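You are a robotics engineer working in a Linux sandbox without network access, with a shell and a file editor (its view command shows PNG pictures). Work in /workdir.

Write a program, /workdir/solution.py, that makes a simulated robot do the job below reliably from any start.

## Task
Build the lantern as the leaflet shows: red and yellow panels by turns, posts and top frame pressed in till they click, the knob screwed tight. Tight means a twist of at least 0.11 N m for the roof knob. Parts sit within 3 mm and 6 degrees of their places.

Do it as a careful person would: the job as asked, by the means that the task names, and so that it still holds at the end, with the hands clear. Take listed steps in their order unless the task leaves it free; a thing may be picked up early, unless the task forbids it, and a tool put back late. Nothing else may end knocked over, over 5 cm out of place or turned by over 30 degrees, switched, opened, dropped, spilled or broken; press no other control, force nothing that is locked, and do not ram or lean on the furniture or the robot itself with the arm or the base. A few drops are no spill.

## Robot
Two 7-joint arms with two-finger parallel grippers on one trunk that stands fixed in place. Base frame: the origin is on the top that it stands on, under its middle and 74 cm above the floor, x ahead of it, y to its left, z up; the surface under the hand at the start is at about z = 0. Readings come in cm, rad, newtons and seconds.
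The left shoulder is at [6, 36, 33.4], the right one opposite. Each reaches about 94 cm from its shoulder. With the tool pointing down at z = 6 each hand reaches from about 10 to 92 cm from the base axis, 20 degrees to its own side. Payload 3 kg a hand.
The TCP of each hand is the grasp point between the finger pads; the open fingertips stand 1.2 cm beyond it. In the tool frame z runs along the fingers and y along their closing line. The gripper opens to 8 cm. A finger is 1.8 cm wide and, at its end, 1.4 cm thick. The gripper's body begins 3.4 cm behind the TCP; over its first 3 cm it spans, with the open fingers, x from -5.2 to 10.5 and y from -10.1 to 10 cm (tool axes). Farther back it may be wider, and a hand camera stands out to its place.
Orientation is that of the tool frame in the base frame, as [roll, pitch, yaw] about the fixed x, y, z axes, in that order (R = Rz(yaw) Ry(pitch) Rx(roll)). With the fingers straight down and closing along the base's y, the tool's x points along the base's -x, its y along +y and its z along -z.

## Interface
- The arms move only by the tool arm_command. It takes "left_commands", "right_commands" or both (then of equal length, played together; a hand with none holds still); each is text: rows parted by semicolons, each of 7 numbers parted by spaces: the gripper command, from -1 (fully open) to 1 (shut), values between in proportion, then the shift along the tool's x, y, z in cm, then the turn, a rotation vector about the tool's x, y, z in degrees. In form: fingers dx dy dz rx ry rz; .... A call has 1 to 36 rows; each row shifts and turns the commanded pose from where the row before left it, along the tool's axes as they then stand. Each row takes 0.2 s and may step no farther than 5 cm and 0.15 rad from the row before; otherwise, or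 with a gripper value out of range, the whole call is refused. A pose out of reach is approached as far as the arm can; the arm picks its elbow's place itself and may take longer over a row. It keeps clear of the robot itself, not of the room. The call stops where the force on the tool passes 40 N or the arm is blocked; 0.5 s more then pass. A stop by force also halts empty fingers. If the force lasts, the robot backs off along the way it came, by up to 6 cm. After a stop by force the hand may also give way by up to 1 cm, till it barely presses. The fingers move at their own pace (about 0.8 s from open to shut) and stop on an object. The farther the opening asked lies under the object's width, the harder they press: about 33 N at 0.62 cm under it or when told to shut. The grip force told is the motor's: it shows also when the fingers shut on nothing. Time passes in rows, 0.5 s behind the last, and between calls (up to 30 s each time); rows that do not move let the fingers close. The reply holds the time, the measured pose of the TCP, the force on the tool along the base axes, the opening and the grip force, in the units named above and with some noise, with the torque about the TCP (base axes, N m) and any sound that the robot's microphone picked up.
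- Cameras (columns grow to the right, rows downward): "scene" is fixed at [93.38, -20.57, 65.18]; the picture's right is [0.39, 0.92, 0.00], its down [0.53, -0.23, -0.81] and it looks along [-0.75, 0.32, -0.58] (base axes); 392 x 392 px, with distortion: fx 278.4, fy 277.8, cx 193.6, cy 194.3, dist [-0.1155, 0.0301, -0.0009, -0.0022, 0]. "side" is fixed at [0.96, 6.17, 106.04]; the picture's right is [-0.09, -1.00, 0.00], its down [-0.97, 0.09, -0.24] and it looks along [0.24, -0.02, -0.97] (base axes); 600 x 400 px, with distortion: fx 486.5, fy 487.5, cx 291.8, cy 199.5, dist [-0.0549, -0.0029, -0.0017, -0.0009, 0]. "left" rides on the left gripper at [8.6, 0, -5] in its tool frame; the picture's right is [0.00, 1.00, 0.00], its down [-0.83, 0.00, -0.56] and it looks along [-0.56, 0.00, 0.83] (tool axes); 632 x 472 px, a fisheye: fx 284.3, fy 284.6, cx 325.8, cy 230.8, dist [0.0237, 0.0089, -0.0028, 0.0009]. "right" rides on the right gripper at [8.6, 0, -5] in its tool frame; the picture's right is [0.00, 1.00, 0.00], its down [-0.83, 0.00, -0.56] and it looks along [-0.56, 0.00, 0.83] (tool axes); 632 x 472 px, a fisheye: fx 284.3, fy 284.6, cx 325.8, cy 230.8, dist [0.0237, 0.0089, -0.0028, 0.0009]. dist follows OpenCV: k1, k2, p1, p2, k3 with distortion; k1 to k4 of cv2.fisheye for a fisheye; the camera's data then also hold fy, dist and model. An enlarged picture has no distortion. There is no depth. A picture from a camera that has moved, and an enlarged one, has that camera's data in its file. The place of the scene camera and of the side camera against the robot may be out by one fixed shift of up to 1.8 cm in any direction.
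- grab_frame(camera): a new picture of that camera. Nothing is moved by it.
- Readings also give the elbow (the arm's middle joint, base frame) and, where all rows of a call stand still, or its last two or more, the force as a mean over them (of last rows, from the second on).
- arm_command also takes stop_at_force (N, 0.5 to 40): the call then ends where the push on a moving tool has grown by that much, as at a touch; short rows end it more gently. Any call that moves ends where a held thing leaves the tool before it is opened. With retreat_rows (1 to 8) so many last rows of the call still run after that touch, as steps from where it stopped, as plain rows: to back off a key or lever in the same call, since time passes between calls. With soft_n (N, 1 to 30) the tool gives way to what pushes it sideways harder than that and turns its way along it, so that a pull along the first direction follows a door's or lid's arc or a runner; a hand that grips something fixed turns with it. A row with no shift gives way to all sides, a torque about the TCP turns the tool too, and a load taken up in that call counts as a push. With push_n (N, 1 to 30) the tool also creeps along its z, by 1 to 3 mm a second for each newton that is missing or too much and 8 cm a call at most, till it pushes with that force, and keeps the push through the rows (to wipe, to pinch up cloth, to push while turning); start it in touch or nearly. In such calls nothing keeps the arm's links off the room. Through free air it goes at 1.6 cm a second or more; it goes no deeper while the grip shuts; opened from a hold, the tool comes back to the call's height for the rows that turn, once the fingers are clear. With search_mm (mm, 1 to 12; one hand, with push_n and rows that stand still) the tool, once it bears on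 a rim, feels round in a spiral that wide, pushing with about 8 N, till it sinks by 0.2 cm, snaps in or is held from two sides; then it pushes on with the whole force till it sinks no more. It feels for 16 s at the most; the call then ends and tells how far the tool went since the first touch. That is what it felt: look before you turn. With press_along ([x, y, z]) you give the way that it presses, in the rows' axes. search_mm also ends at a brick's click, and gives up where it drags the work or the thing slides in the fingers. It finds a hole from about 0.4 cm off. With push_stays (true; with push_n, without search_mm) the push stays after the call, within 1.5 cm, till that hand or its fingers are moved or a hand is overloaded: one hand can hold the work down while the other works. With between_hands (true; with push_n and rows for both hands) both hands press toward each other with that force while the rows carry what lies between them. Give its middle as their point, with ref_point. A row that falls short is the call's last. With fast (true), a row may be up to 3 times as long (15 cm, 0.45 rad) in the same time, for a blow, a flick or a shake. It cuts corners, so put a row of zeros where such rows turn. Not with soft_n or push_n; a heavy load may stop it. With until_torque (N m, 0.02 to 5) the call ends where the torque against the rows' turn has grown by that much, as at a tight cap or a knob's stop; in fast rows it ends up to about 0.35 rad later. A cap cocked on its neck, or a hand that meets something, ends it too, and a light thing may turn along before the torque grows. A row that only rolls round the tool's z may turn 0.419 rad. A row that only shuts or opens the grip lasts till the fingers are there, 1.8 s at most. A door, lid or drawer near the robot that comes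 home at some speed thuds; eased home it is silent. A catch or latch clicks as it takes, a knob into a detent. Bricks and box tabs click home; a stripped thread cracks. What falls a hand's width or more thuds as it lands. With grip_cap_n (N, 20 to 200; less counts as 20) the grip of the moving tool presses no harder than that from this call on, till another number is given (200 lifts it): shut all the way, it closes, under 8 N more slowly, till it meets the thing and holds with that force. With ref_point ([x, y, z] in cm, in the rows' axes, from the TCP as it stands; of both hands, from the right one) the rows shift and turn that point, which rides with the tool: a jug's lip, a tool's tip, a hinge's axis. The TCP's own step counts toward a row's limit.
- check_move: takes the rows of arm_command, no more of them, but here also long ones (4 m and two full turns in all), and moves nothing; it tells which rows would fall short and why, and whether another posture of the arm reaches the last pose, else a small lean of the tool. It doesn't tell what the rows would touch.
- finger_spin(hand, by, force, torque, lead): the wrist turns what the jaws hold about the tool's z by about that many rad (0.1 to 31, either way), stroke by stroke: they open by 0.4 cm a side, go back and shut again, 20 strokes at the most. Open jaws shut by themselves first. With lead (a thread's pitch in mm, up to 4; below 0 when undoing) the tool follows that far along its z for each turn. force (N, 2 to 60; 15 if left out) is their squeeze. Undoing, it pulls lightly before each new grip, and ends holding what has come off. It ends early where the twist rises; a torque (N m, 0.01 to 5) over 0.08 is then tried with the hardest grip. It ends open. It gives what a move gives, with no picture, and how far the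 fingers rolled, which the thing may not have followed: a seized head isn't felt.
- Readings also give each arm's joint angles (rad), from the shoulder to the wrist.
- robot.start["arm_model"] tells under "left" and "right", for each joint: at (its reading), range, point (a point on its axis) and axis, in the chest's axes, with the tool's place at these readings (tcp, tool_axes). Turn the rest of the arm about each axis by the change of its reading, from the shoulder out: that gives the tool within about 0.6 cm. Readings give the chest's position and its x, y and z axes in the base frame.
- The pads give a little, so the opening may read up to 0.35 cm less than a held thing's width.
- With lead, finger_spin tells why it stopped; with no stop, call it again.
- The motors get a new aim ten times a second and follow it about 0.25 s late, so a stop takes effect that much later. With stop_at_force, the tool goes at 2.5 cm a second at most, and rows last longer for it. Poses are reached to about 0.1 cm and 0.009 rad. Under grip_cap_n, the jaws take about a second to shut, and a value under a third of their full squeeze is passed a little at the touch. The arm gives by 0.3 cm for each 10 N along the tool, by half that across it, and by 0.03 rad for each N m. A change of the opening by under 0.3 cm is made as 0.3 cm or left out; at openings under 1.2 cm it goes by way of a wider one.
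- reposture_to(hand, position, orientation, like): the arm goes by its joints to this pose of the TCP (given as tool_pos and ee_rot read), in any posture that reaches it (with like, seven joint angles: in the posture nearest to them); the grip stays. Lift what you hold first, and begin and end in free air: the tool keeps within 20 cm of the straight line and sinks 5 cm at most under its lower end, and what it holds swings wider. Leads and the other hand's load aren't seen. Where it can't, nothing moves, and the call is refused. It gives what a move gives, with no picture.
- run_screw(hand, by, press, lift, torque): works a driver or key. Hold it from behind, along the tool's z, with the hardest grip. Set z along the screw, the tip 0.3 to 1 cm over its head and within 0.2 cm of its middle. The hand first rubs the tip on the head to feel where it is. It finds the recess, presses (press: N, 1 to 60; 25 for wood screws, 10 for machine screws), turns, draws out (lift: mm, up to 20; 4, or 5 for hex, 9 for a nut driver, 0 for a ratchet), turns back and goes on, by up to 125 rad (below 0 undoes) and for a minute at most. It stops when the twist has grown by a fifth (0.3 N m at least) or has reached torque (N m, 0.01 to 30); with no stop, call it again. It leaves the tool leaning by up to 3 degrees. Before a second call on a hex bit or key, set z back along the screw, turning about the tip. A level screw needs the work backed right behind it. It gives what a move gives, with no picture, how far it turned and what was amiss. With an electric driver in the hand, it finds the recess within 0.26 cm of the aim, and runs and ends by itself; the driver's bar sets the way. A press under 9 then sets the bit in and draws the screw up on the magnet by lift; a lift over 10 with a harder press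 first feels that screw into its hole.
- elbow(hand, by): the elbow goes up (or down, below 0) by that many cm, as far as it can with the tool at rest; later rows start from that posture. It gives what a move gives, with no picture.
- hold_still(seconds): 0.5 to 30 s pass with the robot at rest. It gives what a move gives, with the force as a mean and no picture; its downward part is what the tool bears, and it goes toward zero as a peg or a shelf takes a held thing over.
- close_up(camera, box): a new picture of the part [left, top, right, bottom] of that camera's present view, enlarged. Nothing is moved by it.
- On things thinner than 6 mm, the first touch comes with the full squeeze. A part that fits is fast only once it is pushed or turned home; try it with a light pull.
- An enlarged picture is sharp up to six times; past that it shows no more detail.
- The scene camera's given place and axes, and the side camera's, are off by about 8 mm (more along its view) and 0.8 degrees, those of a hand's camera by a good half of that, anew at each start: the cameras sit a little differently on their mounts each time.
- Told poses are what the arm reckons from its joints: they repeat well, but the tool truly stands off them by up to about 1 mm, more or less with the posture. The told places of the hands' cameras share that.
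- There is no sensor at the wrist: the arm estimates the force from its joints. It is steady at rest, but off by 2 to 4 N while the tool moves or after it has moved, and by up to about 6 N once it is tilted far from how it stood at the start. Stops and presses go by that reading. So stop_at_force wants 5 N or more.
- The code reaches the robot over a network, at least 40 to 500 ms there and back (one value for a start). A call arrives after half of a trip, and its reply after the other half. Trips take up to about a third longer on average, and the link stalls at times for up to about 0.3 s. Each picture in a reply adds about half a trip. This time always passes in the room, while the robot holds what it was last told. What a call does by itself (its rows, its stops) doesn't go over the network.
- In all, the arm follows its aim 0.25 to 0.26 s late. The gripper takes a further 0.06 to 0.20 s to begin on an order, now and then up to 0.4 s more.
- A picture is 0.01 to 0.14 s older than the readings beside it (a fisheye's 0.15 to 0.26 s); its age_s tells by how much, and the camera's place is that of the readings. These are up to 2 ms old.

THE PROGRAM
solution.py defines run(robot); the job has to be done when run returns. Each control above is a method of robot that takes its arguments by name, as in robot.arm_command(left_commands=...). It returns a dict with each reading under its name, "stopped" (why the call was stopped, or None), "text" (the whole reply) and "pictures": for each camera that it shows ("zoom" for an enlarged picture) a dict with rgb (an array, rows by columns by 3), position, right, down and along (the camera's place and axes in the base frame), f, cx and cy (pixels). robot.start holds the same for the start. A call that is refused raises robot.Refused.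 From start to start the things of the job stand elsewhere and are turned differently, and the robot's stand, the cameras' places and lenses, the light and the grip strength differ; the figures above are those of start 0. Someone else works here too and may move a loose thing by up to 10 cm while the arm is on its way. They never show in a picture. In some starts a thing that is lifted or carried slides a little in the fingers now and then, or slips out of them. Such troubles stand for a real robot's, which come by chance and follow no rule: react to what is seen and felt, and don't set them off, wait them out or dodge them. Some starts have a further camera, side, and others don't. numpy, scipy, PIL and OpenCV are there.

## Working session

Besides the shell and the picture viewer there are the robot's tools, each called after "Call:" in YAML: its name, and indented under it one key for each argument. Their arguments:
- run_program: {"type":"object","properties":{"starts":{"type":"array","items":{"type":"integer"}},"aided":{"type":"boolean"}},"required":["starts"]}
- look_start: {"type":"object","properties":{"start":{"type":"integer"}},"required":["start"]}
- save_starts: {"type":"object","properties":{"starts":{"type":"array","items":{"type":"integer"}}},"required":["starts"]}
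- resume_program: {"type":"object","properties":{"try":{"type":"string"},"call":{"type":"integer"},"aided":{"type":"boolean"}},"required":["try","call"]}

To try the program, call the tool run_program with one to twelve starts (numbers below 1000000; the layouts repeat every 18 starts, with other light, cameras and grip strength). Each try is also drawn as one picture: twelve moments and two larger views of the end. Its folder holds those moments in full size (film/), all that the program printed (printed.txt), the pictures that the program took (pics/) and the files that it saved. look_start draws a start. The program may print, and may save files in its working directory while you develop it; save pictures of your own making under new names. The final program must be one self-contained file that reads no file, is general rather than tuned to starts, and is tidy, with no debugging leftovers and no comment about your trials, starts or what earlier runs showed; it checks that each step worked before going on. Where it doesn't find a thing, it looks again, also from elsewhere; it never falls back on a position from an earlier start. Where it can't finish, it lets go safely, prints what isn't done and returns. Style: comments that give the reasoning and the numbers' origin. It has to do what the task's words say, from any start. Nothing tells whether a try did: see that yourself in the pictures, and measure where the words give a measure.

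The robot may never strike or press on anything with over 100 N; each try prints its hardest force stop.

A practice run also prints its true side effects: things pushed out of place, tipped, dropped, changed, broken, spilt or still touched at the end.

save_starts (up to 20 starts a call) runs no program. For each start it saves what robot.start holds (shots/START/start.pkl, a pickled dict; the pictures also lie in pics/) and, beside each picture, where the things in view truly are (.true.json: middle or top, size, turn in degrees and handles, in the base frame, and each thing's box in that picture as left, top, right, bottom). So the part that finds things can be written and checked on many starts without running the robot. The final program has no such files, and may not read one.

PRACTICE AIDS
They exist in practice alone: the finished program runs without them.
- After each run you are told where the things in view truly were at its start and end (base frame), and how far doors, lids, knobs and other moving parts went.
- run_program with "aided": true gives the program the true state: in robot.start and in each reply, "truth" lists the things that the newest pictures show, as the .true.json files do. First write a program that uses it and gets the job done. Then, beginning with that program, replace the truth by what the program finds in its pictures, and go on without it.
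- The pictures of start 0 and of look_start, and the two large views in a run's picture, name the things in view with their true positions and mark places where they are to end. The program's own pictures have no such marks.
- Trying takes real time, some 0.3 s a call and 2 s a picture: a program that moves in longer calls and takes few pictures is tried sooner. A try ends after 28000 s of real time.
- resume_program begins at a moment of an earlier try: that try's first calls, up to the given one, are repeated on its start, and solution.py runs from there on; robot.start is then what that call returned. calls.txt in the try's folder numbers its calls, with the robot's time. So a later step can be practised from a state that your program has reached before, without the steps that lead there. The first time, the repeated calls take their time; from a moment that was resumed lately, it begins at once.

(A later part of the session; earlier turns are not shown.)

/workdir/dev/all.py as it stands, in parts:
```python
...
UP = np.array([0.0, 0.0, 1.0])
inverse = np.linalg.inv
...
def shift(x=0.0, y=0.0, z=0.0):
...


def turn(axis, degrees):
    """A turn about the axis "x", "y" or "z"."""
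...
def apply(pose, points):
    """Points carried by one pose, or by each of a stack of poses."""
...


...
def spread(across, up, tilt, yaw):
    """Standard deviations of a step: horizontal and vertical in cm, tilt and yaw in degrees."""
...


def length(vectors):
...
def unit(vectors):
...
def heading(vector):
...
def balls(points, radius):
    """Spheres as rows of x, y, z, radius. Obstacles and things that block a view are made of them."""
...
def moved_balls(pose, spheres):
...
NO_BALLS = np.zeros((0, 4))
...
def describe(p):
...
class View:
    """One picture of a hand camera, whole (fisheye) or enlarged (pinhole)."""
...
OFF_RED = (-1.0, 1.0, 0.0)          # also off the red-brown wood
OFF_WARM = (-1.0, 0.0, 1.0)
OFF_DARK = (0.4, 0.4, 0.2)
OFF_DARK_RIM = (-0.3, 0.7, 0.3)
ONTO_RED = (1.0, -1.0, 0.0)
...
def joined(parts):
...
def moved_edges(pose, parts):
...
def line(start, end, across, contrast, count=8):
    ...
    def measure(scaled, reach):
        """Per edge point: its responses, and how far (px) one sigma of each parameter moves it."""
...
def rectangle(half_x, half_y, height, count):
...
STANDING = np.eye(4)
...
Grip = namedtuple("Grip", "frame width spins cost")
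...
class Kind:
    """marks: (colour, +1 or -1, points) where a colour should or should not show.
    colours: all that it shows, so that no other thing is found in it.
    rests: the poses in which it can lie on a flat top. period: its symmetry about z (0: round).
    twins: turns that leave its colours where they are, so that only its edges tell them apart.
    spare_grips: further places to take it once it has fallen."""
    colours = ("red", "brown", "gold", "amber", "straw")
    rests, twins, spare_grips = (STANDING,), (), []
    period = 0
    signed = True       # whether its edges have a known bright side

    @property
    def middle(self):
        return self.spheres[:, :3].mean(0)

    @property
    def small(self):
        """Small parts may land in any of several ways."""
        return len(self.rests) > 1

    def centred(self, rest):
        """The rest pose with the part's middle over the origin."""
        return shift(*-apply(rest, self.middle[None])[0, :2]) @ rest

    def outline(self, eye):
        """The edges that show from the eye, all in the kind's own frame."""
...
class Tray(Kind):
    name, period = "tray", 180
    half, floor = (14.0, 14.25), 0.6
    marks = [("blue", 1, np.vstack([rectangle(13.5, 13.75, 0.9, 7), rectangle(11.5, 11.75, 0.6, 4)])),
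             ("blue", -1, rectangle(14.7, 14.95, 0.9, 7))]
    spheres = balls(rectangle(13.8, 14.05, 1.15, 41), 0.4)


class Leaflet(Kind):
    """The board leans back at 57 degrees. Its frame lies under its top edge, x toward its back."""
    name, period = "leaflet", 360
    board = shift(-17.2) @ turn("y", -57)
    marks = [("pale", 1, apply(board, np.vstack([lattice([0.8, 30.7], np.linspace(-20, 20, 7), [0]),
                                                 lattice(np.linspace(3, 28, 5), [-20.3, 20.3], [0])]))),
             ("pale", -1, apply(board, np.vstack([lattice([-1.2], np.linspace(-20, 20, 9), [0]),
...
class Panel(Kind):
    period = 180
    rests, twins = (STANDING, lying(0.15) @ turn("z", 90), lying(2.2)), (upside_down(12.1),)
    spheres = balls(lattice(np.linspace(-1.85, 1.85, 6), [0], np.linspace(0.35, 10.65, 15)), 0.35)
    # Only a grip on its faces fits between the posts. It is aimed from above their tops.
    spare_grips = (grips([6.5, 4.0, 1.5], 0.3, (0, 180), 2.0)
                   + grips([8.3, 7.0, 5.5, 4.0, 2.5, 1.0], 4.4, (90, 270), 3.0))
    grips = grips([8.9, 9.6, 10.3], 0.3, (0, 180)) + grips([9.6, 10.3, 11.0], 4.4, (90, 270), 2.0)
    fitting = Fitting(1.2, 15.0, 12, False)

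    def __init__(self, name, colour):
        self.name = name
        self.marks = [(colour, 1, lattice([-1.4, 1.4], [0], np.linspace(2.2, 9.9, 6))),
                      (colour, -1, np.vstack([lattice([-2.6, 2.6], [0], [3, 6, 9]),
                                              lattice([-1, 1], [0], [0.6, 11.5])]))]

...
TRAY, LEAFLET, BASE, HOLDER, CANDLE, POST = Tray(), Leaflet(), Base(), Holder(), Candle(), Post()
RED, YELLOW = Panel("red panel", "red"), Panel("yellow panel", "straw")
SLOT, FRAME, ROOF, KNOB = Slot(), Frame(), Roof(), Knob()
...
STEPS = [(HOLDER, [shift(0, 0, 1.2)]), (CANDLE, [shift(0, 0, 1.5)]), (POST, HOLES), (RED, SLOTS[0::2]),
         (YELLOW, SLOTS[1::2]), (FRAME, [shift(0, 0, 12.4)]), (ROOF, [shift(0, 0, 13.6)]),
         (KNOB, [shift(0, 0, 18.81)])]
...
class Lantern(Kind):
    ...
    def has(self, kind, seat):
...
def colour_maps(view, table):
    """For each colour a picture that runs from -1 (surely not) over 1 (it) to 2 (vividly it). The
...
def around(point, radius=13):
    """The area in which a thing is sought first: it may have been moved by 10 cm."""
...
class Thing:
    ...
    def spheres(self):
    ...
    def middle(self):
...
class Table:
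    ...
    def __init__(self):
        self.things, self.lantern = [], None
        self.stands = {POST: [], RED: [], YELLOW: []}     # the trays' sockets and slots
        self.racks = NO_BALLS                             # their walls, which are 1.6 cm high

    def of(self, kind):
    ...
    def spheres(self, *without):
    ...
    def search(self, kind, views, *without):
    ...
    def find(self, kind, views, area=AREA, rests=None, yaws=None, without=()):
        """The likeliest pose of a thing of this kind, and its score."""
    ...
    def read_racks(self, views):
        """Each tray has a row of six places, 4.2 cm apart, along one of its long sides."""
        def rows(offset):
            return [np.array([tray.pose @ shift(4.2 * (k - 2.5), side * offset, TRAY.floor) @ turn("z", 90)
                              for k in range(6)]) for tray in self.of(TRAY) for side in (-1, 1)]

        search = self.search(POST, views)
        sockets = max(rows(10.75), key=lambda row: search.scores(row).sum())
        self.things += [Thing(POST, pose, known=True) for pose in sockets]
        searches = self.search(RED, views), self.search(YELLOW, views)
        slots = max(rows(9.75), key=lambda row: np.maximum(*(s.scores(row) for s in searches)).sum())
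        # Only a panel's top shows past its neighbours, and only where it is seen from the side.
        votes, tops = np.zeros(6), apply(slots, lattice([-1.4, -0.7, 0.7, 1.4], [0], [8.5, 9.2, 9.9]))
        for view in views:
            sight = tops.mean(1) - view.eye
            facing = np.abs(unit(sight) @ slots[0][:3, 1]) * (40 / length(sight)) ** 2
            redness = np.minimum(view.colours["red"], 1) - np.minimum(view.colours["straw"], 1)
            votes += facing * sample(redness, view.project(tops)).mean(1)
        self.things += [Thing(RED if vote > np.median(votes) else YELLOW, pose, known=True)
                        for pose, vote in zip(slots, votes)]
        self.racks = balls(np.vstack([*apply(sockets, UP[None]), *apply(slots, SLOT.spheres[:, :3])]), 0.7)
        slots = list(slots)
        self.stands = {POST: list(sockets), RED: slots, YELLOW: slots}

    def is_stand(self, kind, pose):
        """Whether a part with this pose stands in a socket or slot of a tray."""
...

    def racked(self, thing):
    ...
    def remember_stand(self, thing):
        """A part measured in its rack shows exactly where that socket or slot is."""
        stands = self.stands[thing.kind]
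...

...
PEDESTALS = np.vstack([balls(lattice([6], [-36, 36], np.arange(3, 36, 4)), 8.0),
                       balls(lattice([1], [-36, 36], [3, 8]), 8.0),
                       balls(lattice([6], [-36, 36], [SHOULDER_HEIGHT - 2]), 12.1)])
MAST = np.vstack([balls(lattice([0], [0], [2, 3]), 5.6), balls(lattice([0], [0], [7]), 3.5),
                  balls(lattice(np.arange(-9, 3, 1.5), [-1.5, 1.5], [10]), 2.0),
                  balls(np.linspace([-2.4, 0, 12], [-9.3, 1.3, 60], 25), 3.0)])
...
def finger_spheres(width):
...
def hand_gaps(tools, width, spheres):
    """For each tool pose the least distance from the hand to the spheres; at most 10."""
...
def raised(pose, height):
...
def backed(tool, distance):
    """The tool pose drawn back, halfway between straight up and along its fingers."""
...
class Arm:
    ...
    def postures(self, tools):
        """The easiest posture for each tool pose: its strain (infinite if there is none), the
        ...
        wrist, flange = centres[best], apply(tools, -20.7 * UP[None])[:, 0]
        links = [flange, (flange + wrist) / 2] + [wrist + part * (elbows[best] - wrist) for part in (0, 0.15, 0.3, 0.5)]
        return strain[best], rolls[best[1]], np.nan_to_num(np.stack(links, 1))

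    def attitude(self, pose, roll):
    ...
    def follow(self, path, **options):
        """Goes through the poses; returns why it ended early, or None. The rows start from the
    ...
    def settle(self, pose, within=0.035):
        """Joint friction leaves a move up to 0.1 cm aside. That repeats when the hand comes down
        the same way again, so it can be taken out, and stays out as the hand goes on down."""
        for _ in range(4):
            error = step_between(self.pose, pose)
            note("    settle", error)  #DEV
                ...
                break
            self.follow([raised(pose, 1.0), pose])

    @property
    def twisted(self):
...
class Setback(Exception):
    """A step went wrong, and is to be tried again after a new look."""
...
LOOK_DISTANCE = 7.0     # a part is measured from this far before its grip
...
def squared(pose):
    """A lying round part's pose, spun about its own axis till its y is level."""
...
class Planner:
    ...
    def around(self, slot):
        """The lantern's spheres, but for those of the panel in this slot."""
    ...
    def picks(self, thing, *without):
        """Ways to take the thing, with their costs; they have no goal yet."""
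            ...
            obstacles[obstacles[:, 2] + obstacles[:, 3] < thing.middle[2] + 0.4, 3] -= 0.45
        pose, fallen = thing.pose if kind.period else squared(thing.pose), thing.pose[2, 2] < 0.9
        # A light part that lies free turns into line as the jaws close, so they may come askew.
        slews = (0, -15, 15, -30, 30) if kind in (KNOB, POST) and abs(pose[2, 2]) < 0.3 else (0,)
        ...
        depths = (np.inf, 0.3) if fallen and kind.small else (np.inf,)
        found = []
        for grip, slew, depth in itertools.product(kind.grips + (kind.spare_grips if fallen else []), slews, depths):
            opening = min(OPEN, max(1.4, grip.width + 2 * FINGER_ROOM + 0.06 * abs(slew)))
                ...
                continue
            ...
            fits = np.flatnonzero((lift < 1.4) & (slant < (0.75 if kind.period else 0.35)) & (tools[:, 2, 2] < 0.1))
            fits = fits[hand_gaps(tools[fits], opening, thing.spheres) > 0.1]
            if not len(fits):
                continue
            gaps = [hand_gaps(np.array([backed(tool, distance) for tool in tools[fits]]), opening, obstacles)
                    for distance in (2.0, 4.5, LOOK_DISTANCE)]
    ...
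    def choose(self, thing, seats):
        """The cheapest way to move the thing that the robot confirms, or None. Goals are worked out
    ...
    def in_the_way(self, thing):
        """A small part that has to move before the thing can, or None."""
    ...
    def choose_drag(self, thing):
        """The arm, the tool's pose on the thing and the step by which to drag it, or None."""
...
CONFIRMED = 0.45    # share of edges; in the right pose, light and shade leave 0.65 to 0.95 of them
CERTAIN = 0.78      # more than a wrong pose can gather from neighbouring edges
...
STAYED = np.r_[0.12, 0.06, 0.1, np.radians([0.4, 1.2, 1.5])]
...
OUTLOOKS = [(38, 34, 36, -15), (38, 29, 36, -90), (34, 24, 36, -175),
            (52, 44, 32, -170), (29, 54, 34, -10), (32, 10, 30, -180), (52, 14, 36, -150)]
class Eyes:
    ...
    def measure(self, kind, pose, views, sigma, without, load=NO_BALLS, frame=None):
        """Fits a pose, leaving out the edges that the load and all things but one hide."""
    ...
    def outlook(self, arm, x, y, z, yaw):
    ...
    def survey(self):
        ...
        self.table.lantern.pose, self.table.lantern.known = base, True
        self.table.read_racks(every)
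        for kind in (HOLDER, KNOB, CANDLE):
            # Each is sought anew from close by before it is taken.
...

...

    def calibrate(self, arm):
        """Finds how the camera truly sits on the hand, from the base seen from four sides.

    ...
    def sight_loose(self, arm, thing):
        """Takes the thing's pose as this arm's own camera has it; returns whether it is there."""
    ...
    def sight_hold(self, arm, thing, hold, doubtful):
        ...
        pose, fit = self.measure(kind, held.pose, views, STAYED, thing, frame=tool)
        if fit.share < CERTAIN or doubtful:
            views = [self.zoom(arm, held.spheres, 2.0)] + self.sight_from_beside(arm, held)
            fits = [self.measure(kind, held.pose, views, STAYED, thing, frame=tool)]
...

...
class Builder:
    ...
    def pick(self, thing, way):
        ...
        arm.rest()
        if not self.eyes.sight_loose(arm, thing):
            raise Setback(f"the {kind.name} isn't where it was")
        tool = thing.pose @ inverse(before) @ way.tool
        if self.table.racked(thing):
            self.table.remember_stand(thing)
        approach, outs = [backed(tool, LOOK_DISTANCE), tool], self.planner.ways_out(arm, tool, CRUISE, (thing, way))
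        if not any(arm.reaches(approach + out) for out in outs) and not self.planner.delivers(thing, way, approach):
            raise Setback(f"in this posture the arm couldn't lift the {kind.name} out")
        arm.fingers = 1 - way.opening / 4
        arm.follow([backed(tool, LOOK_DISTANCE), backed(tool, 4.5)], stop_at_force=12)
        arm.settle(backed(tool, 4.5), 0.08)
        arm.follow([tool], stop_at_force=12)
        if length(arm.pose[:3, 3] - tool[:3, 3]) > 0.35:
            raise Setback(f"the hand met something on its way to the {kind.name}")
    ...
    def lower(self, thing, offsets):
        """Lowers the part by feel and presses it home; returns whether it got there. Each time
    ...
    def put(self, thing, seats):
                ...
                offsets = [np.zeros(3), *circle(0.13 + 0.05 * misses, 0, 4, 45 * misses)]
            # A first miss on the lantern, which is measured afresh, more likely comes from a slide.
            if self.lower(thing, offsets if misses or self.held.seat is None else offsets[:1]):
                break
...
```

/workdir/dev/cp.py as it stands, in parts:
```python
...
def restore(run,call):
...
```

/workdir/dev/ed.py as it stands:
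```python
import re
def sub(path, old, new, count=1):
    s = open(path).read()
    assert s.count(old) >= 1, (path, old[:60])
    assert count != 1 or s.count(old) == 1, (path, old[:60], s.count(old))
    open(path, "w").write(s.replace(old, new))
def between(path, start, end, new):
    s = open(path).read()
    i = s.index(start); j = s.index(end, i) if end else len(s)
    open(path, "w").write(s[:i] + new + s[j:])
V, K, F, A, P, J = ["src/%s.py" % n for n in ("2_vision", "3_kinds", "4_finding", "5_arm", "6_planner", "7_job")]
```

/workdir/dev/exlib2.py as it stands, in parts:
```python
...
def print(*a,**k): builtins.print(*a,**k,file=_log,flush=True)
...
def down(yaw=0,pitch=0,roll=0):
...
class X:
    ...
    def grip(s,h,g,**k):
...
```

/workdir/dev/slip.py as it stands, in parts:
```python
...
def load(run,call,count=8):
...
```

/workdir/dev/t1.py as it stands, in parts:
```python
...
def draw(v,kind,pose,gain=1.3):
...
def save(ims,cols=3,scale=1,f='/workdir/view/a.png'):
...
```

```bash
cd /workdir && cat > /tmp/bulge.py <<'E'
exec(open('/workdir/dev/cp.py').read())
import re
def parse(s):
    m=re.match(r'\((\S+) (\S+) (\S+) t(\S+) h(\S+) y(\S+)\)',s); x,y,z,t,h,yw=map(float,m.groups())
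    zax=-np.array([np.sin(np.radians(t))*np.cos(np.radians(h)),np.sin(np.radians(t))*np.sin(np.radians(h)),np.cos(np.radians(t))])
    # heading(cross(y,UP))=yw
    c=np.array([np.cos(np.radians(yw)),np.sin(np.radians(yw)),0]); yh=np.cross(UP,c)
    ya=yh+UP*(-(yh@zax)/zax[2]); ya=unit(ya)
    p=shift(x,y,z); p[:3,:3]=np.c_[np.cross(ya,zax),ya,zax]; return p
rows=[]
for d in sorted(glob.glob('/workdir/runs/05[5-7]_start*')+glob.glob('/workdir/runs/048_start147')):
    cps=sorted(glob.glob(d+'/cp*.pkl'))
    if not cps: continue
    b=restore(d.split('/')[-1],int(cps[0][-8:-4])); lf=b.table.of(LEAFLET)[0]
    for l in open(d+'/log.txt'):
        m=re.search(r' (WAY|FIRST|travel) .*?(left|right) (\(.*?\))',l)
        if not m or ' t' not in m.group(3): continue
        arm=b.arms[m.group(2)=='right']; tool=parse(m.group(3))
        st,roll,links=arm.postures(tool[None])
        w=tool@shift(0,0,-20.7)@turn('z',arm.side*np.degrees(roll[0]))@shift(8.8)
        r=[(cdist((w@shift(0,s*arm.side*7,0))[:3,3][None],lf.spheres[:,:3])-1.5).min()-5 for s in (1,-1)]
        r0=(cdist(links[0],lf.spheres[:,:3])-1.5).min()-6
        rows.append((d[-12:],l[:5],m.group(1),m.group(2),m.group(3),round(r0,1),round(r[0],1),round(r[1],1),(w[:3,1]*arm.side).round(2)))
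print(len(rows))
for k in (6,7):
    print('sign',k)
    for r in sorted(rows,key=lambda r:r[k])[:14]: print(r)
E
python3 /tmp/bulge.py; grep -B6 "blocked" runs/048_start147/log.txt | grep -v "settle" | cut -c1-150 | head -30
```

```text
5271
sign 6
('056_start194', '2689 ', 'FIRST', 'left', '(43.34 -5.35 7.74 t41.5 h-33 y-21)', np.float64(1.4), np.float64(4.5), np.float64(13.6), array([ 0.68,  0.72, -0.16]))
('056_start194', '2691 ', 'travel', 'left', '(48.88 -8.98 15.23 t41.5 h-33 y-21)', np.float64(0.9), np.float64(5.2), np.float64(13.1), array([ 0.68,  0.72, -0.16]))
('055_start162', '2851 ', 'FIRST', 'left', '(39.36 8.99 7.91 t43.4 h-38 y-23)', np.float64(1.1), np.float64(6.0), np.float64(13.2), array([0.61, 0.79, 0.01]))
('057_start215', '1950 ', 'travel', 'right', '(41.68 -4.40 14.58 t44.1 h34 y29)', np.float64(1.5), np.float64(6.0), np.float64(13.6), array([ 0.63, -0.77, -0.09]))
('055_start172', '1621 ', 'travel', 'left', '(44.08 6.90 15.23 t42.5 h-26 y-13)', np.float64(0.1), np.float64(6.2), np.float64(12.1), array([ 0.52,  0.85, -0.08]))
('055_start172', '1617 ', 'FIRST', 'left', '(38.02 9.90 7.87 t42.5 h-26 y-13)', np.float64(1.0), np.float64(6.3), np.float64(13.0), array([ 0.52,  0.85, -0.08]))
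('057_start215', '1949 ', 'FIRST', 'right', '(35.93 -8.33 7.40 t44.1 h34 y29)', np.float64(2.4), np.float64(6.4), np.float64(14.5), array([ 0.63, -0.77, -0.09]))
('055_start162', '2853 ', 'travel', 'left', '(44.76 4.75 15.18 t43.4 h-38 y-23)', np.float64(0.7), np.float64(6.7), np.float64(12.8), array([0.61, 0.79, 0.01]))
('057_start204', '1951 ', 'FIRST', 'right', '(45.05 -1.53 8.00 t41.7 h49 y33)', np.float64(2.1), np.float64(6.7), np.float64(14.3), array([ 0.7 , -0.71,  0.07]))
('057_start211', '1953 ', 'travel', 'right', '(52.77 -9.05 14.72 t41.4 h15 y11)', np.float64(0.7), np.float64(6.7), np.float64(12.7), array([ 0.43, -0.89, -0.16]))
('056_start188', '2129 ', 'travel', 'left', '(47.47 9.24 14.95 t40.8 h-21 y-14)', np.float64(1.0), np.float64(6.8), np.float64(13.0), array([ 0.48,  0.87, -0.12]))
('057_start204', '1893 ', 'FIRST', 'right', '(45.21 -1.83 8.47 t44.7 h53 y35)', np.float64(2.1), np.float64(6.8), np.float64(14.2), array([ 0.71, -0.69,  0.12]))
('057_start207', '1617 ', 'FIRST', 'right', '(48.72 37.96 26.98 t45.0 h-60 y-60)', np.float64(9.9), np.float64(6.8), np.float64(19.0), array([ 0.55, -0.47, -0.69]))
('057_start207', '1623 ', 'travel', 'right', '(48.72 37.96 26.98 t45.0 h-60 y-60)', np.float64(9.9), np.float64(6.8), np.float64(19.0), array([ 0.55, -0.47, -0.69]))
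sign 7
('057_start208', ' 236 ', 'WAY', 'left', '(58.67 30.01 1.77 t29.7 h18 y-162)', np.float64(3.1), np.float64(11.0), np.float64(-2.6), array([ 0.  ,  0.98, -0.18]))
('057_start208', ' 238 ', 'travel', 'left', '(60.37 30.57 8.54 t29.7 h18 y-162)', np.float64(4.6), np.float64(12.1), np.float64(1.4), array([ 0.  ,  0.98, -0.18]))
('055_start172', ' 158 ', 'WAY', 'left', '(59.32 35.04 4.00 t0.2 h48 y-135)', np.float64(4.1), np.float64(14.2), np.float64(3.9), array([ 0.01,  1.  , -0.  ]))
('057_start215', ' 585 ', 'travel', 'right', '(38.18 -41.47 14.23 t65.0 h0 y0)', np.float64(7.9), np.float64(17.3), np.float64(5.5), array([-0.04, -1.  ,  0.08]))
('055_start172', ' 141 ', 'WAY', 'left', '(57.50 29.97 3.92 t11.3 h111 y-72)', np.float64(3.5), np.float64(13.4), np.float64(5.8), array([-0.04,  0.98, -0.19]))
('057_start208', ' 214 ', 'WAY', 'left', '(57.41 30.04 3.96 t10.2 h104 y-76)', np.float64(3.6), np.float64(13.8), np.float64(6.0), array([ 0.02,  0.98, -0.17]))
('055_start172', ' 159 ', 'travel', 'left', '(59.33 35.06 11.00 t0.2 h48 y-135)', np.float64(6.0), np.float64(16.2), np.float64(7.4), array([ 0.01,  1.  , -0.  ]))
('057_start204', ' 130 ', 'WAY', 'left', '(60.53 40.65 2.55 t0.1 h-40 y-45)', np.float64(11.9), np.float64(21.3), np.float64(9.1), array([-0.09,  1.  ,  0.  ]))
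('048_start147', '1359 ', 'travel', 'left', '(45.27 35.02 25.24 t80.0 h-1 y-1)', np.float64(9.4), np.float64(20.1), np.float64(9.2), array([0.02, 1.  , 0.  ]))
('055_start168', '  93 ', 'WAY', 'left', '(60.52 40.62 2.56 t0.0 h78 y-95)', np.float64(12.0), np.float64(21.5), np.float64(9.4), array([-0.08,  1.  ,  0.  ]))
('056_start191', '1109 ', 'travel', 'left', '(51.86 40.59 25.20 t75.0 h0 y-180)', np.float64(9.3), np.float64(20.1), np.float64(9.4), array([-0.02,  1.  ,  0.07]))
('057_start204', ' 160 ', 'WAY', 'left', '(60.61 41.42 2.53 t0.1 h0 y6)', np.float64(12.6), np.float64(21.9), np.float64(9.4), array([-0.11,  0.99,  0.  ]))
('055_start172', ' 143 ', 'travel', 'left', '(57.25 30.62 10.88 t11.3 h111 y-72)', np.float64(6.3), np.float64(16.3), np.float64(9.8), array([-0.04,  0.98, -0.19]))
('057_start208', ' 216 ', 'travel', 'left', '(57.25 30.64 10.93 t10.2 h104 y-76)', np.float64(6.2), np.float64(16.5), np.float64(9.9), array([ 0.02,  0.98, -0.17]))
1363   fit#99 slot  (44.01 35.03 0.61 T0.0 y-90.6) step [0. 0. 0.] [0. 0. 0.] share 0.00 n0 dbt [0.15 0.15 0.02]
1363       truth blossom panel err [ -0.09   0.13 -14.99] tilt 0 yaw 89.0
1370    ! 959 arm_command ['stopped in row 2 (left hand): the arm was blocked (forearm on something outside); the commanded pose is now th']
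--
1413   fit#104 slot  (44.01 35.03 0.61 T0.0 y-90.6) step [0. 0. 0.] [0. 0. 0.] share 0.00 n0 dbt [0.15 0.15 0.02]
1413       truth blossom panel err [  0.01  -0.07 -15.09] tilt 0 yaw 89.0
1420    ! 991 arm_command ['stopped in row 2 (left hand): the arm was blocked (forearm on something outside); the commanded pose is now th']
--
1424       truth blossom panel err [-0.04 -0.06 -0.08] tilt 0 yaw 89.0
1425   fit#106 slot  (44.01 35.03 0.61 T0.0 y-90.6) step [0. 0. 0.] [0. 0. 0.] share 0.00 n0 dbt [0.15 0.15 0.02]
1425       truth blossom panel err [  0.01  -0.07 -15.09] tilt 0 yaw 89.0
1430    ! 999 arm_command ['stopped in row 2 (left hand): the arm was blocked (forearm on something outside); the commanded pose is now th']
--
1465       truth blossom panel err [ 0.11 -0.05 -0.09] tilt 0 yaw 89.0
1465   fit#110 yellow panel framed (44.02 35.05 15.19 T0.5 y-90.5) step [ 1.07 -0.   -0.25] [-0.   0.6  0.1] share 0.73 n72 dbt [0.08 0.03 0.06]
1465       truth blossom panel err [ 0.07 -0.06 -0.51] tilt 0 yaw 89.0
1466   fit#111 slot  (44.01 35.03 0.61 T0.0 y-90.6) step [0. 0. 0.] [0. 0. 0.] share 0.00 n0 dbt [0.15 0.15 0.02]
1466       truth blossom panel err [  0.01  -0.07 -15.09] tilt 0 yaw 89.0
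1469    ! 1027 arm_command ['stopped in row 2 (left hand): the arm was blocked (forearm on something outside); the commanded pose is now th']
```

View /workdir/runs/057_start208/film/01_53s.png

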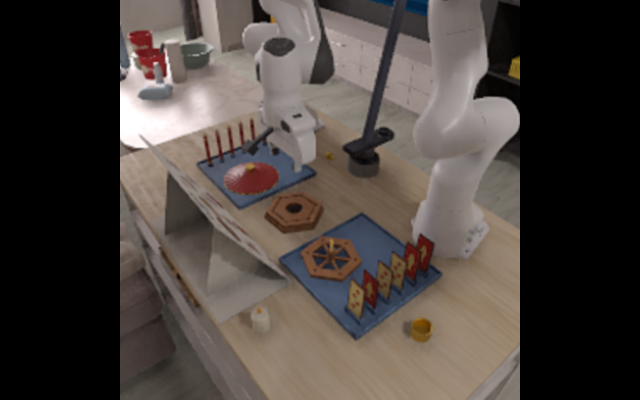

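```bash
cd /workdir && python3 - <<'E'
exec(open("dev/ed.py").read())
# forearm hub
sub(A,'''        links = [flange, (flange + wrist) / 2] + [wrist + part * (elbows[best] - wrist) for part in (0, 0.15, 0.3, 0.5)]
''','''        links = [flange, (flange + wrist) / 2] + [wrist + part * (elbows[best] - wrist) for part in (0, 0.15, 0.3, 0.5)]
        links.append(wrist - 6.0 * self.side * axes[best][:, :, 1])     # the forearm holds the wrist from one side
''')
sub(A,'''        the same way again, so it can be taken out, and stays out as the hand goes on down."""
        for _ in range(4):''','''        the same way again, so it can be taken out, and stays out as the hand goes on down.
        Returns why the arm was stopped on the way, or None."""
        for _ in range(4):''')
sub(A,'''                break
            self.follow([raised(pose, 1.0), pose])
''','''                break
            stopped = self.follow([raised(pose, 1.0), pose])
            if stopped and stopped != "out of reach":
                return stopped
        return None
''')
sub(J,'''        arm.follow([backed(tool, LOOK_DISTANCE), backed(tool, 4.5)], stop_at_force=12)
        arm.settle(backed(tool, 4.5), 0.08)
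        arm.follow([tool], stop_at_force=12)
''','''        arm.follow([backed(tool, LOOK_DISTANCE), backed(tool, 4.5)], stop_at_force=12)
        if not arm.settle(backed(tool, 4.5), 0.08):
            arm.follow([tool], stop_at_force=12)
''')
sub(J,'''        if not self.eyes.sight_loose(arm, thing):
            raise Setback(f"the {kind.name} isn't where it was")
        tool = thing.pose @ inverse(before) @ way.tool
        if self.table.racked(thing):
            self.table.remember_stand(thing)
''','''        if not self.eyes.sight_loose(arm, thing):
            if self.table.racked(thing):
                self.eyes.sight_tray(min(self.table.of(TRAY), key=lambda tray: length(tray.middle - thing.middle)))
            raise Setback(f"the {kind.name} isn't where it was")
        tool = thing.pose @ inverse(before) @ way.tool
        if self.table.racked(thing) and not thing.set_down and not thing.failed:
            self.table.remember_stand(thing)
''')
sub(J,'''            # A first miss on the lantern, which is measured afresh, more likely comes from a slide.
            if self.lower(thing, offsets if misses or self.held.seat is None else offsets[:1]):''','''            # The goal has just been measured, so a first miss more likely comes from a slide.
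            if self.lower(thing, offsets if misses else offsets[:1]):''')
sub(J,"        if fit.share < CERTAIN or doubtful:\n","        if doubtful or fit.share < CERTAIN or abs(fit.step[4]) > STAYED[4]:\n")
# tray
sub(K,'''    spheres = balls(rectangle(13.8, 14.05, 1.15, 41), 0.4)
''','''    spheres = balls(rectangle(13.8, 14.05, 1.15, 41), 0.4)

    def outline(self, eye):
        """A wall that faces the eye shows its foot against the table, any other its top."""
        walls = [(turn("z", 90 * k), self.half[k % 2]) for k in range(4)]
        walls = [(side, out, 1.55 * (eye @ side[:3, 0] < out)) for side, out in walls]
        return joined([moved_edges(side, line([out, -13, z], [out, 13, z], [1, 0, 0], OFF_BLUE, 26))
                       for side, out, z in walls])
''')
sub(V,'''OFF_WARM = (-1.0, 0.0, 1.0)
''','''OFF_WARM = (-1.0, 0.0, 1.0)
OFF_BLUE = (1.0, 0.0, -1.0)
''')
sub(F,'''        self.racks = NO_BALLS                             # their walls, which are 1.6 cm high
''','''
    @property
    def racks(self):
        """The walls of the sockets and slots, which are 1.6 cm high."""
        return np.vstack([NO_BALLS] + [balls(apply(socket, UP[None]), 0.7) for socket in self.stands[POST]]
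                         + [moved_balls(slot, SLOT.spheres) for slot in self.stands[RED]])
''')
sub(F,'''        self.racks = balls(np.vstack([*apply(sockets, UP[None]), *apply(slots, SLOT.spheres[:, :3])]), 0.7)
''','')
sub(F,'''    def is_stand(self, kind, pose):''','''    def move_tray(self, tray, pose):
        """Gives the tray a new pose, and takes its rack and all that stands on it along."""
        before = tray.pose

        def taken_along(place):
            on_it = np.all(np.abs((inverse(before) @ place)[:2, 3]) < TRAY.half)
            return pose @ inverse(before) @ place if on_it else place

        for thing in self.things:
            thing.pose = taken_along(thing.pose)
        for stands in (self.stands[POST], self.stands[RED]):
            stands[:] = map(taken_along, stands)

    def is_stand(self, kind, pose):''')
sub(F,'''"""A part measured in its rack shows exactly where that socket or slot is."""''','''"""A part that stands untouched in its rack shows exactly where that socket or slot is."""''')
sub(J,'''        self.table.read_racks(every)
''','''        for tray in self.table.of(TRAY):
            self.fit_tray(tray, tray.pose, every)
        self.table.read_racks(every)
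''')
sub(J,'''    def calibrate(self, arm):''','''    def fit_tray(self, tray, start, views):
        pose, fit = self.measure(TRAY, start, views, spread(0.5, 0.01, 0.01, 2), tray)
        if fit.share > CONFIRMED:
            self.table.move_tray(tray, pose)

    def sight_tray(self, tray):
        """A tray slides easily, so it is measured again when a part isn't in its place in the rack."""
        arm = next(arm for arm in self.arms if arm.side * tray.middle[1] > 0)
        views = [self.outlook(arm, *place) for place in OUTLOOKS[:3]]
        yaws = [heading(tray.pose[:3, 0]) + yaw for yaw in range(-30, 31, 10)]
        self.fit_tray(tray, self.table.find(TRAY, views, around(tray.middle), yaws=yaws, without=[tray])[0], views)

    def calibrate(self, arm):''')
# picks
sub(P,"squared(thing.pose), thing.pose[2, 2] < 0.9\n","squared(thing.pose), thing.pose[2, 2] < 0.99\n")
sub(P,'''            fits = fits[hand_gaps(tools[fits], opening, thing.spheres) > 0.1]
''','''            fits = fits[hand_gaps(tools[fits], opening, thing.spheres) > 0.1]
            # The jaws would also close on the edges of a panel that this one leans on.
            fits = fits[hand_gaps(tools[fits], max(0, grip.width - 0.6), panels) > 0.1]
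''')
sub(P,'''        found = []
        for grip, slew, depth''','''        panels = np.vstack([NO_BALLS] + [other.spheres for other in self.table.of(RED) + self.table.of(YELLOW)
                                         if isinstance(kind, Panel) and other not in (thing, *without)])
        found = []
        for grip, slew, depth''')
E
sed -i '/t.racks=/d' dev/cp.py; python3 dev/build.py; cat dev/t1.py | head -20; cat dev/slip.py; grep -n "def spread" -A6 src/1*
```

```text
2952 lines
import sys,glob,pickle,time
import os
_p=[open(f).read() for f in sorted(glob.glob('/workdir/src/*.py'))]; _p.insert(1,open('/workdir/src/0_dev.txt').read().replace('open("log.txt", "w")','sys.stdout'))
open('/workdir/dev/all.py','w').write(''.join(_p)); exec(compile(''.join(_p),'/workdir/dev/all.py','exec'))
np.set_printoptions(precision=3,suppress=True,linewidth=170)
def rundir(l): return glob.glob(f'/workdir/runs/00[89]_start{l+18}')[0]
def ld(f,m=np.zeros(6)):
    d=pickle.load(open(f,'rb')); v=View(d['pic'],m); v.S=d['S']; v.hand=d['hand']; v.truth=d.get('truth') or d['S'].get('truth')
    v.tool=shift(*v.S[v.hand+'_tool_pos']); v.tool[:3,:3]=Rotation.from_euler('xyz',v.S[v.hand+'_ee_rot']).as_matrix(); return v
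def draw(v,kind,pose,gain=1.3):
    im=np.clip(v.picture['rgb']*gain,0,255).astype(np.uint8)
    e=kind.outline(apply(inverse(pose),v.eye[None])[0])
    for p in v.project(apply(pose,e.points)):
        if abs(p).max()<5000: cv2.circle(im,tuple(int(a) for a in p*16),14,(0,255,0),-1,cv2.LINE_AA,4)
    return im
def save(ims,cols=3,scale=1,f='/workdir/view/a.png'):
    H=max(i.shape[0] for i in ims); W=max(i.shape[1] for i in ims)
    ims=[np.pad(i,((0,H-i.shape[0]),(0,W-i.shape[1]),(0,0))) for i in ims]; cols=min(cols,len(ims))
    ims+=[ims[0]*0]*(-len(ims)%cols)
    im=np.vstack([np.hstack(ims[k:k+cols]) for k in range(0,len(ims),cols)])
exec(open('/workdir/dev/cp.py').read())
import json,re
def load(run,call,count=8):
    "builder at the checkpoint, and the (whole, zoom) pairs taken after it"
    b=restore(run,call); d='/workdir/runs/'+run
    pics=[p for p in sorted(glob.glob(d+'/pics/*.png'),key=lambda p:int(os.path.basename(p).split('_')[0])) if not os.path.basename(p).startswith('000')]
    out=[]
    for i,p in enumerate(pics[:-1]):
        n,name=os.path.basename(p)[:-4].split('_'); n=int(n)
        m,name2=os.path.basename(pics[i+1])[:-4].split('_')
        if n>call and name in('left','right') and name2=='zoom' and int(m)==n+1 and len(out)<count:
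            arm=b.arms[name=='right']; pair=[]
            for q in (p,pics[i+1]):
                meta=json.load(open(q[:-4]+'.json')); meta['rgb']=cv2.imread(q)[...,::-1].copy()
                v=View(meta,arm.mount); v.number=0; v.truth=None
                if not pair: tool=v.told@inverse(arm.camera)
                v.tool=tool; v.blockers=np.vstack([moved_balls(tool,finger_spheres(8)),PEDESTALS,MAST]); v.palm=(tool@turn('y',-68))[:3,0]
                v.colours=colour_maps(v,arm.table); pair.append(v)
            out.append(pair)
    return b,out
def overlay(*a,**k): pass
78:def spread(across, up, tilt, yaw):
79-    """Standard deviations of a step: horizontal and vertical in cm, tilt and yaw in degrees."""
80-    return np.r_[across, across, up, np.radians([tilt, tilt, yaw])]
81-
82-
83-def length(vectors):
84-    return np.linalg.norm(vectors, axis=-1)
```

```bash
cd /workdir && python3 - <<'E'
exec(open("dev/ed.py").read())
sub(J,'''        for tray in self.table.of(TRAY):
            self.fit_tray(tray, tray.pose, every)
''','''        for tray in self.table.of(TRAY):
            tray.pose = self.fit_tray(tray, tray.pose, every)
''')
between(J,"    def fit_tray(self","    def calibrate(self",'''    def fit_tray(self, tray, start, views):
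        pose, fit = self.measure(TRAY, start, views, spread(0.5, 0.01, 0.01, 2), tray)
        return pose if fit.share > CONFIRMED else tray.pose

    def sight_tray(self, tray):
        """A tray slides easily, so it is measured again when a part isn't in its place in the rack."""
        arm = next(arm for arm in self.arms if arm.side * tray.middle[1] > 0)
        views = [self.outlook(arm, *place) for place in OUTLOOKS[:3]]
        yaws = [heading(tray.pose[:3, 0]) + yaw for yaw in range(-30, 31, 10)]
        start, _ = self.table.find(TRAY, views, around(tray.middle), yaws=yaws, without=[tray])
        self.table.move_tray(tray, self.fit_tray(tray, start, views))

''')
E
grep -n "def calibrate" src/7_job.py
cat > /tmp/tray.py <<'E'
exec(open('/workdir/dev/slip.py').read())
T={198:((19.4,40.5),(40.4,40.5),(17.6,-30.7),(38.6,-30.6)),199:((28.3,37.6),(49.3,37.7),(27.5,-36.5),(48.5,-36.5)),200:((24.4,35.5),(45.4,35.5),(20.7,-35.2),(41.6,-36.1)),
201:((23.0,35.3),(44.0,35.1),(22.5,-36.5),(43.5,-36.5)),203:((28.3,27.2),(49.3,27.1),(27.2,-46.1),(48.2,-46.2)),204:((24.4,35.5),(45.4,35.5),(22.4,-36.2),(43.4,-35.8)),
207:((19.4,40.5),(40.4,40.5),(17.5,-31.5),(38.5,-31.5)),208:((19.4,40.5),(40.4,40.5),(17.5,-31.5),(38.5,-31.5)),210:((23.8,37.8),(44.7,35.9),(22.5,-36.5),(43.5,-36.5)),
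211:((29.4,30.5),(50.4,30.5),(27.5,-41.5),(48.5,-41.5)),215:((19.4,30.3),(40.4,30.5),(17.5,-41.5),(38.5,-41.5)),221:((28.3,27.2),(49.3,27.1),(27.2,-46.1),(48.2,-46.1))}
def whole(b,p):
    name=os.path.basename(p)[:-4].split('_')[1]; arm=b.arms[name=='right']
    meta=json.load(open(p[:-4]+'.json')); meta['rgb']=cv2.imread(p)[...,::-1].copy()
    v=View(meta,arm.mount); v.number=0; v.truth=None; tool=v.told@inverse(arm.camera)
    v.tool=tool; v.blockers=np.vstack([moved_balls(tool,finger_spheres(8)),PEDESTALS,MAST]); v.palm=(tool@turn('y',-68))[:3,0]
    v.colours=colour_maps(v,arm.table); return v
def wholes(run): return [p for p in sorted(glob.glob('/workdir/runs/'+run+'/pics/*.png'),key=lambda p:int(os.path.basename(p).split('_')[0])) if not os.path.basename(p).startswith('000') and 'zoom' not in p]
if __name__=='__main__':
  for s,tr in T.items():
    run='057_start%d'%s; b=restore(run,int(sorted(glob.glob('/workdir/runs/'+run+'/cp*.pkl'))[0][-8:-4])); t=b.table
    views=[whole(b,p) for p in wholes(run)[:6]]
    def errs(): 
        o=[]
        for k,kind in ((0,RED),(2,POST)):
            st=sorted(t.stands[kind],key=lambda p:p[0,3]); o+=[st[0][:2,3]-tr[k],st[-1][:2,3]-tr[k+1]]
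        return np.concatenate(o).round(2)
    e0=errs(); sh=[]
    keep=t.things; t.things=[x for x in keep if not x.kind.small]
    for tray in t.of(TRAY):
        pose,fit=b.eyes.measure(TRAY,tray.pose,views,spread(0.5,0.01,0.01,2),tray); t.move_tray(tray,pose); sh.append((round(fit.share,2),fit.count))
    print(s,e0,errs(),sh)
  save([draw(v,TRAY,t.of(TRAY)[0].pose) for v in views[:3]])
E
python3 /tmp/tray.py
```

```text
106:    def calibrate(self, arm):
198 [ 0.37 -0.16  0.37 -0.2  -0.33  0.34 -0.33  0.16] [ 0.26 -0.06  0.26 -0.09 -0.06  0.11 -0.06  0.06] [(np.float64(0.88), 481), (np.float64(0.86), 512)]
199 [ 0.29 -0.17  0.29 -0.26 -0.31  0.15 -0.31 -0.11] [ 0.09  0.11  0.09  0.07 -0.07  0.07 -0.07  0.  ] [(np.float64(0.89), 517), (np.float64(0.92), 533)]
200 [ 0.3   0.34  0.3   0.27 -0.17  0.06 -0.08  0.09] [ 0.13  0.05  0.13  0.06 -0.09  0.06 -0.01  0.07] [(np.float64(0.96), 572), (np.float64(0.88), 528)]
201 [ 0.43 -0.13  0.43 -0.25 -0.01 -0.09 -0.01 -0.03] [ 0.32  0.19  0.32  0.07  0.05  0.02  0.05 -0.03] [(np.float64(0.96), 563), (np.float64(0.84), 502)]
203 [ 0.21 -0.07  0.21 -0.2  -0.48  0.32 -0.49 -0.29] [ 0.1   0.11  0.1   0.06 -0.1   0.08 -0.1   0.06] [(np.float64(0.91), 542), (np.float64(0.86), 437)]
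204 [ 0.28  0.35  0.27 -0.12 -0.13 -0.07 -0.13 -0.1 ] [ 0.01  0.    0.01 -0.03 -0.14 -0.04 -0.14 -0.02] [(np.float64(0.97), 576), (np.float64(0.87), 518)]
207 [ 0.16  0.07  0.16  0.2  -0.31  0.31 -0.32  0.07] [ 0.1   0.09  0.1   0.14  0.09 -0.02  0.09 -0.03] [(np.float64(0.96), 519), (np.float64(0.84), 498)]
208 [ 0.12 -0.1   0.12 -0.08 -0.2   0.19 -0.2   0.08] [ 0.2   0.06  0.2   0.04  0.01 -0.08  0.01 -0.12] [(np.float64(0.93), 522), (np.float64(0.87), 520)]
210 [-0.13 -0.08 -0.1   0.11  0.01 -0.02  0.01  0.03] [ 0.04  0.02  0.06  0.04 -0.06  0.03 -0.06  0.05] [(np.float64(0.96), 563), (np.float64(0.89), 529)]
211 [ 0.13  0.25  0.13  0.15 -0.3   0.21 -0.3  -0.1 ] [ 0.02  0.13  0.02  0.1  -0.05  0.08 -0.05  0.11] [(np.float64(0.95), 565), (np.float64(0.86), 481)]
215 [-0.    0.09 -0.01  0.14 -0.16  0.31 -0.16  0.35] [-0.06  0.13 -0.06  0.1  -0.06 -0.01 -0.06 -0.07] [(np.float64(0.97), 568), (np.float64(0.88), 481)]
221 [-0.03 -0.29 -0.03 -0.2  -0.25  0.25 -0.26 -0.25] [ 0.1  -0.01  0.1  -0.05 -0.05 -0.09 -0.05 -0.2 ] [(np.float64(0.96), 576), (np.float64(0.89), 459)]
```

```bash
cd /workdir && cat > /tmp/t2.py <<'E'
__name__='x'
exec(open('/tmp/tray.py').read())
import time
b=restore('057_start208',388); t=b.table
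W=wholes('057_start208')
out=[]
for p in W[6:]:
    m=json.load(open(p[:-4]+'.json'))
    if 'left' in p and abs(m['position'][2]-41)<0.6: out.append(p)
print(out)
views=[whole(b,p) for p in out[:3]]; it=iter(views)
b.eyes.outlook=lambda *a: next(it)
tray=t.of(TRAY)[0]; print(describe(tray.pose)); t0=time.time()
b.eyes.sight_tray(tray); print(describe(tray.pose),time.time()-t0,[describe(x.pose) for x in t.of(RED)+t.of(YELLOW)],[describe(x) for x in t.stands[RED]])
# leaning panels
for run,call,pose in (('057_start198',908,shift(35.63,40.31,0.26)@turn('y',-19)@turn('z',90)),('057_start208',503,shift(36.89,40.31,0.31)@turn('y',-34)@turn('z',87))):
    b=restore(run,call); t=b.table; th=max(t.of(RED),key=lambda x:x.pose[0,3]); th.pose=pose; th.known=True
    print([describe(x.pose) for x in t.of(RED)+t.of(YELLOW)])
    ps=sorted(b.planner.picks(th),key=lambda e:e[0]); print(len(ps))
    for c,w in ps[:6]: print(round(c,1),w.arm.name,describe(w.tool),w.width,inverse(w.hold)[:3,3].round(2))
    for a in b.arms: a.reaches=lambda path:True
    b.planner.use=lambda arm:None
    b.planner.choose(th,[s for k,ss in STEPS if k is RED for s in ss if not t.lantern.kind.has(RED,s)])
    print('drag',b.planner.choose_drag(th) is not None, 'in the way',b.planner.in_the_way(th))
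E
python3 /tmp/t2.py
```

```text
['/workdir/runs/057_start208/pics/696_left.png', '/workdir/runs/057_start208/pics/700_left.png', '/workdir/runs/057_start208/pics/704_left.png', '/workdir/runs/057_start208/pics/794_left.png', '/workdir/runs/057_start208/pics/798_left.png', '/workdir/runs/057_start208/pics/802_left.png', '/workdir/runs/057_start208/pics/965_left.png', '/workdir/runs/057_start208/pics/970_left.png', '/workdir/runs/057_start208/pics/974_left.png', '/workdir/runs/057_start208/pics/1053_left.png', '/workdir/runs/057_start208/pics/1087_left.png']
(30.03 30.66 0.00 T0.0 y0.1)
(28.10 31.09 -0.00 T0.0 y-3.2) 0.1716923713684082 ['(18.15 41.41 0.60 T0.0 y86.8)', '(22.35 41.17 0.60 T0.0 y86.8)', '(34.93 40.47 0.60 T0.0 y86.8)', '(26.54 40.94 0.60 T0.0 y86.8)', '(30.73 40.71 0.60 T0.0 y86.8)', '(39.12 40.24 0.60 T0.0 y86.8)'] ['(18.15 41.41 0.60 T0.0 y86.8)', '(22.35 41.17 0.60 T0.0 y86.8)', '(26.54 40.94 0.60 T0.0 y86.8)', '(30.73 40.71 0.60 T0.0 y86.8)', '(34.93 40.47 0.60 T0.0 y86.8)', '(39.12 40.24 0.60 T0.0 y86.8)']
['(35.63 40.31 0.26 T19.0 y90.0)', '(28.17 40.33 0.60 T0.0 y89.9)', '(32.37 40.32 0.60 T0.0 y89.9)', '(40.77 40.30 0.60 T0.0 y89.9)']
0
   1 DRAG 6.4 left (33.84 40.31 9.10 t0.0 h-180 y0) [ 0. 15.  0.]
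drag True in the way <x.Thing object at 0x7fa3497f9eb0>
['(19.52 40.40 0.60 T0.0 y90.1)', '(36.89 40.31 0.31 T34.0 y87.5)', '(27.92 40.41 0.60 T0.0 y90.1)', '(32.12 40.41 0.60 T0.0 y90.1)', '(40.52 40.42 0.60 T0.0 y90.1)']
0
   3 DRAG 5.8 left (35.81 40.90 4.78 t60.0 h90 y90) [ 0. 15.  0.]
drag True in the way <x.Thing object at 0x7fa32fb8f650>
```

```bash
cd /workdir && python3 - <<'E'
exec(open("dev/ed.py").read())
sub(K,'''    spare_grips: further places to take it once it has fallen."""''','''    spare_grips: further places to take it once it has fallen; shallow_grips: those for when it leans."""''')
sub(K,"    rests, twins, spare_grips = (STANDING,), (), []\n","    rests, twins, spare_grips, shallow_grips = (STANDING,), (), [], []\n")
sub(K,'''    grips = grips([8.9, 9.6, 10.3], 0.3''','''    # With just the fingertips on its edges, it can be taken from a neighbour that it leans on.
    shallow_grips = [Grip(shift(aside, 0, height), 4.4, (90, 270), 5.0)
                     for aside in (-0.7, 0.7) for height in (9.5, 8.5, 7.5, 6.5, 5.5, 4.5)]
    grips = grips([8.9, 9.6, 10.3], 0.3''')
sub(P,'''        for grip, slew, depth in itertools.product(kind.grips + (kind.spare_grips if fallen else []), slews, depths):''','''        spare = kind.spare_grips + (kind.shallow_grips if pose[2, 2] > 0.5 else []) if fallen else []
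        for grip, slew, depth in itertools.product(kind.grips + spare, slews, depths):''')
E
python3 /tmp/t2.py | tail -22;  grep -B3 -A25 "slipped" runs/057_start199/log.txt | grep -v "settle\|fit#" | cut -c1-170
```

```text
['/workdir/runs/057_start208/pics/696_left.png', '/workdir/runs/057_start208/pics/700_left.png', '/workdir/runs/057_start208/pics/704_left.png', '/workdir/runs/057_start208/pics/794_left.png', '/workdir/runs/057_start208/pics/798_left.png', '/workdir/runs/057_start208/pics/802_left.png', '/workdir/runs/057_start208/pics/965_left.png', '/workdir/runs/057_start208/pics/970_left.png', '/workdir/runs/057_start208/pics/974_left.png', '/workdir/runs/057_start208/pics/1053_left.png', '/workdir/runs/057_start208/pics/1087_left.png']
(30.03 30.66 0.00 T0.0 y0.1)
(28.10 31.09 -0.00 T0.0 y-3.2) 0.18946218490600586 ['(18.15 41.41 0.60 T0.0 y86.8)', '(22.35 41.17 0.60 T0.0 y86.8)', '(34.93 40.47 0.60 T0.0 y86.8)', '(26.54 40.94 0.60 T0.0 y86.8)', '(30.73 40.71 0.60 T0.0 y86.8)', '(39.12 40.24 0.60 T0.0 y86.8)'] ['(18.15 41.41 0.60 T0.0 y86.8)', '(22.35 41.17 0.60 T0.0 y86.8)', '(26.54 40.94 0.60 T0.0 y86.8)', '(30.73 40.71 0.60 T0.0 y86.8)', '(34.93 40.47 0.60 T0.0 y86.8)', '(39.12 40.24 0.60 T0.0 y86.8)']
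['(35.63 40.31 0.26 T19.0 y90.0)', '(28.17 40.33 0.60 T0.0 y89.9)', '(32.37 40.32 0.60 T0.0 y89.9)', '(40.77 40.30 0.60 T0.0 y89.9)']
5
13.2 left (34.18 40.31 7.78 t21.0 h-0 y180) 4.4 [-0.   -1.07  7.58]
13.7 left (34.18 40.31 7.68 t11.0 h-0 y180) 4.4 [-0.   -1.04  7.49]
14.4 left (33.85 40.31 8.49 t1.0 h-0 y-0) 4.4 [-0.   -1.    8.37]
14.4 left (33.85 40.31 8.49 t1.0 h-0 y180) 4.4 [-0.   -1.    8.37]
14.6 left (34.18 40.31 7.68 t11.0 h-0 y-0) 4.4 [-0.   -1.04  7.49]
   1 WAY 32.6 left (33.85 40.31 8.49 t1.0 h-0 y180) -> (24.69 40.45 8.96 t20.0 h-0 y180) False 4.4
   2 DRAG 6.4 left (33.84 40.31 9.10 t0.0 h-180 y0) [ 0. 15.  0.]
drag True in the way <x.Thing object at 0x7f2a1ddf5eb0>
['(19.52 40.40 0.60 T0.0 y90.1)', '(36.89 40.31 0.31 T34.0 y87.5)', '(27.92 40.41 0.60 T0.0 y90.1)', '(32.12 40.41 0.60 T0.0 y90.1)', '(40.52 40.42 0.60 T0.0 y90.1)']
1
14.4 left (33.83 40.27 7.31 t16.1 h-8 y178) 4.4 [ 0.04 -1.38  7.51]
   4 DRAG 5.8 left (35.81 40.90 4.78 t60.0 h90 y90) [ 0. 15.  0.]
drag True in the way <x.Thing object at 0x7f2a041936d0>
 725 gripped red panel 4.4 [0.017 0.    0.04 ]
 727    ! 563 arm_command ['stopped in row 4 (left hand): the held thing left the tool; the commanded pose is now the measured one']
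 727 travel left (45.21 37.59 25.23 t30.0 h1 y1) [16.964  0.016  1.568 -0.     0.016  0.013] stopped in row 4 (left hand): the held thing left the tool; the commanded pos
 727 SETBACK the red panel slipped out
 727 ===== red panel (22.78 37.57 0.15 t90.0 h-180 y45) 804.6 call 563
 727 FIRST 5.0 0 left (35.03 37.60 18.79 t20.0 h-0 y0)
 729 travel left (35.03 37.60 18.79 t20.0 h-0 y0) [ 0.053  0.029 -0.032  0.001 -0.005  0.001] None via z26
 731 seek red panel (27.45 37.21 0.15 t90.0 h31 y-104) 0.909
 734 FIRST 3.5 0 left (27.61 24.39 27.75 t15.0 h-60 y120)
 740 travel left (27.61 24.39 27.75 t15.0 h-60 y120) [-0.035 -0.03   0.093 -0.003  0.005 -0.004] None via z28
 742 seek red panel (26.56 38.15 0.15 t90.0 h41 y-94) 0.858
 748 identify red panel (27.00 37.31 2.14 t80.5 h35 y90) 1.0 0.956 #53
 751 WAY 8.3 left (49.59 37.44 10.20 t0.0 h-90 y90) -> (45.18 37.59 10.20 t0.0 h-89 y91) False 0.3
 757 travel left (44.59 37.44 17.20 t0.0 h-90 y90) [ 0.004 -0.005 -0.11   0.002  0.001 -0.002] None via z28
 764 gripped yellow panel 0.25 [-0.024  0.     0.012]
 786    ! 601 arm_command ['stopped in row 1 (left hand): the force on the tool changed by as much as was asked; the commanded pose now li']
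```

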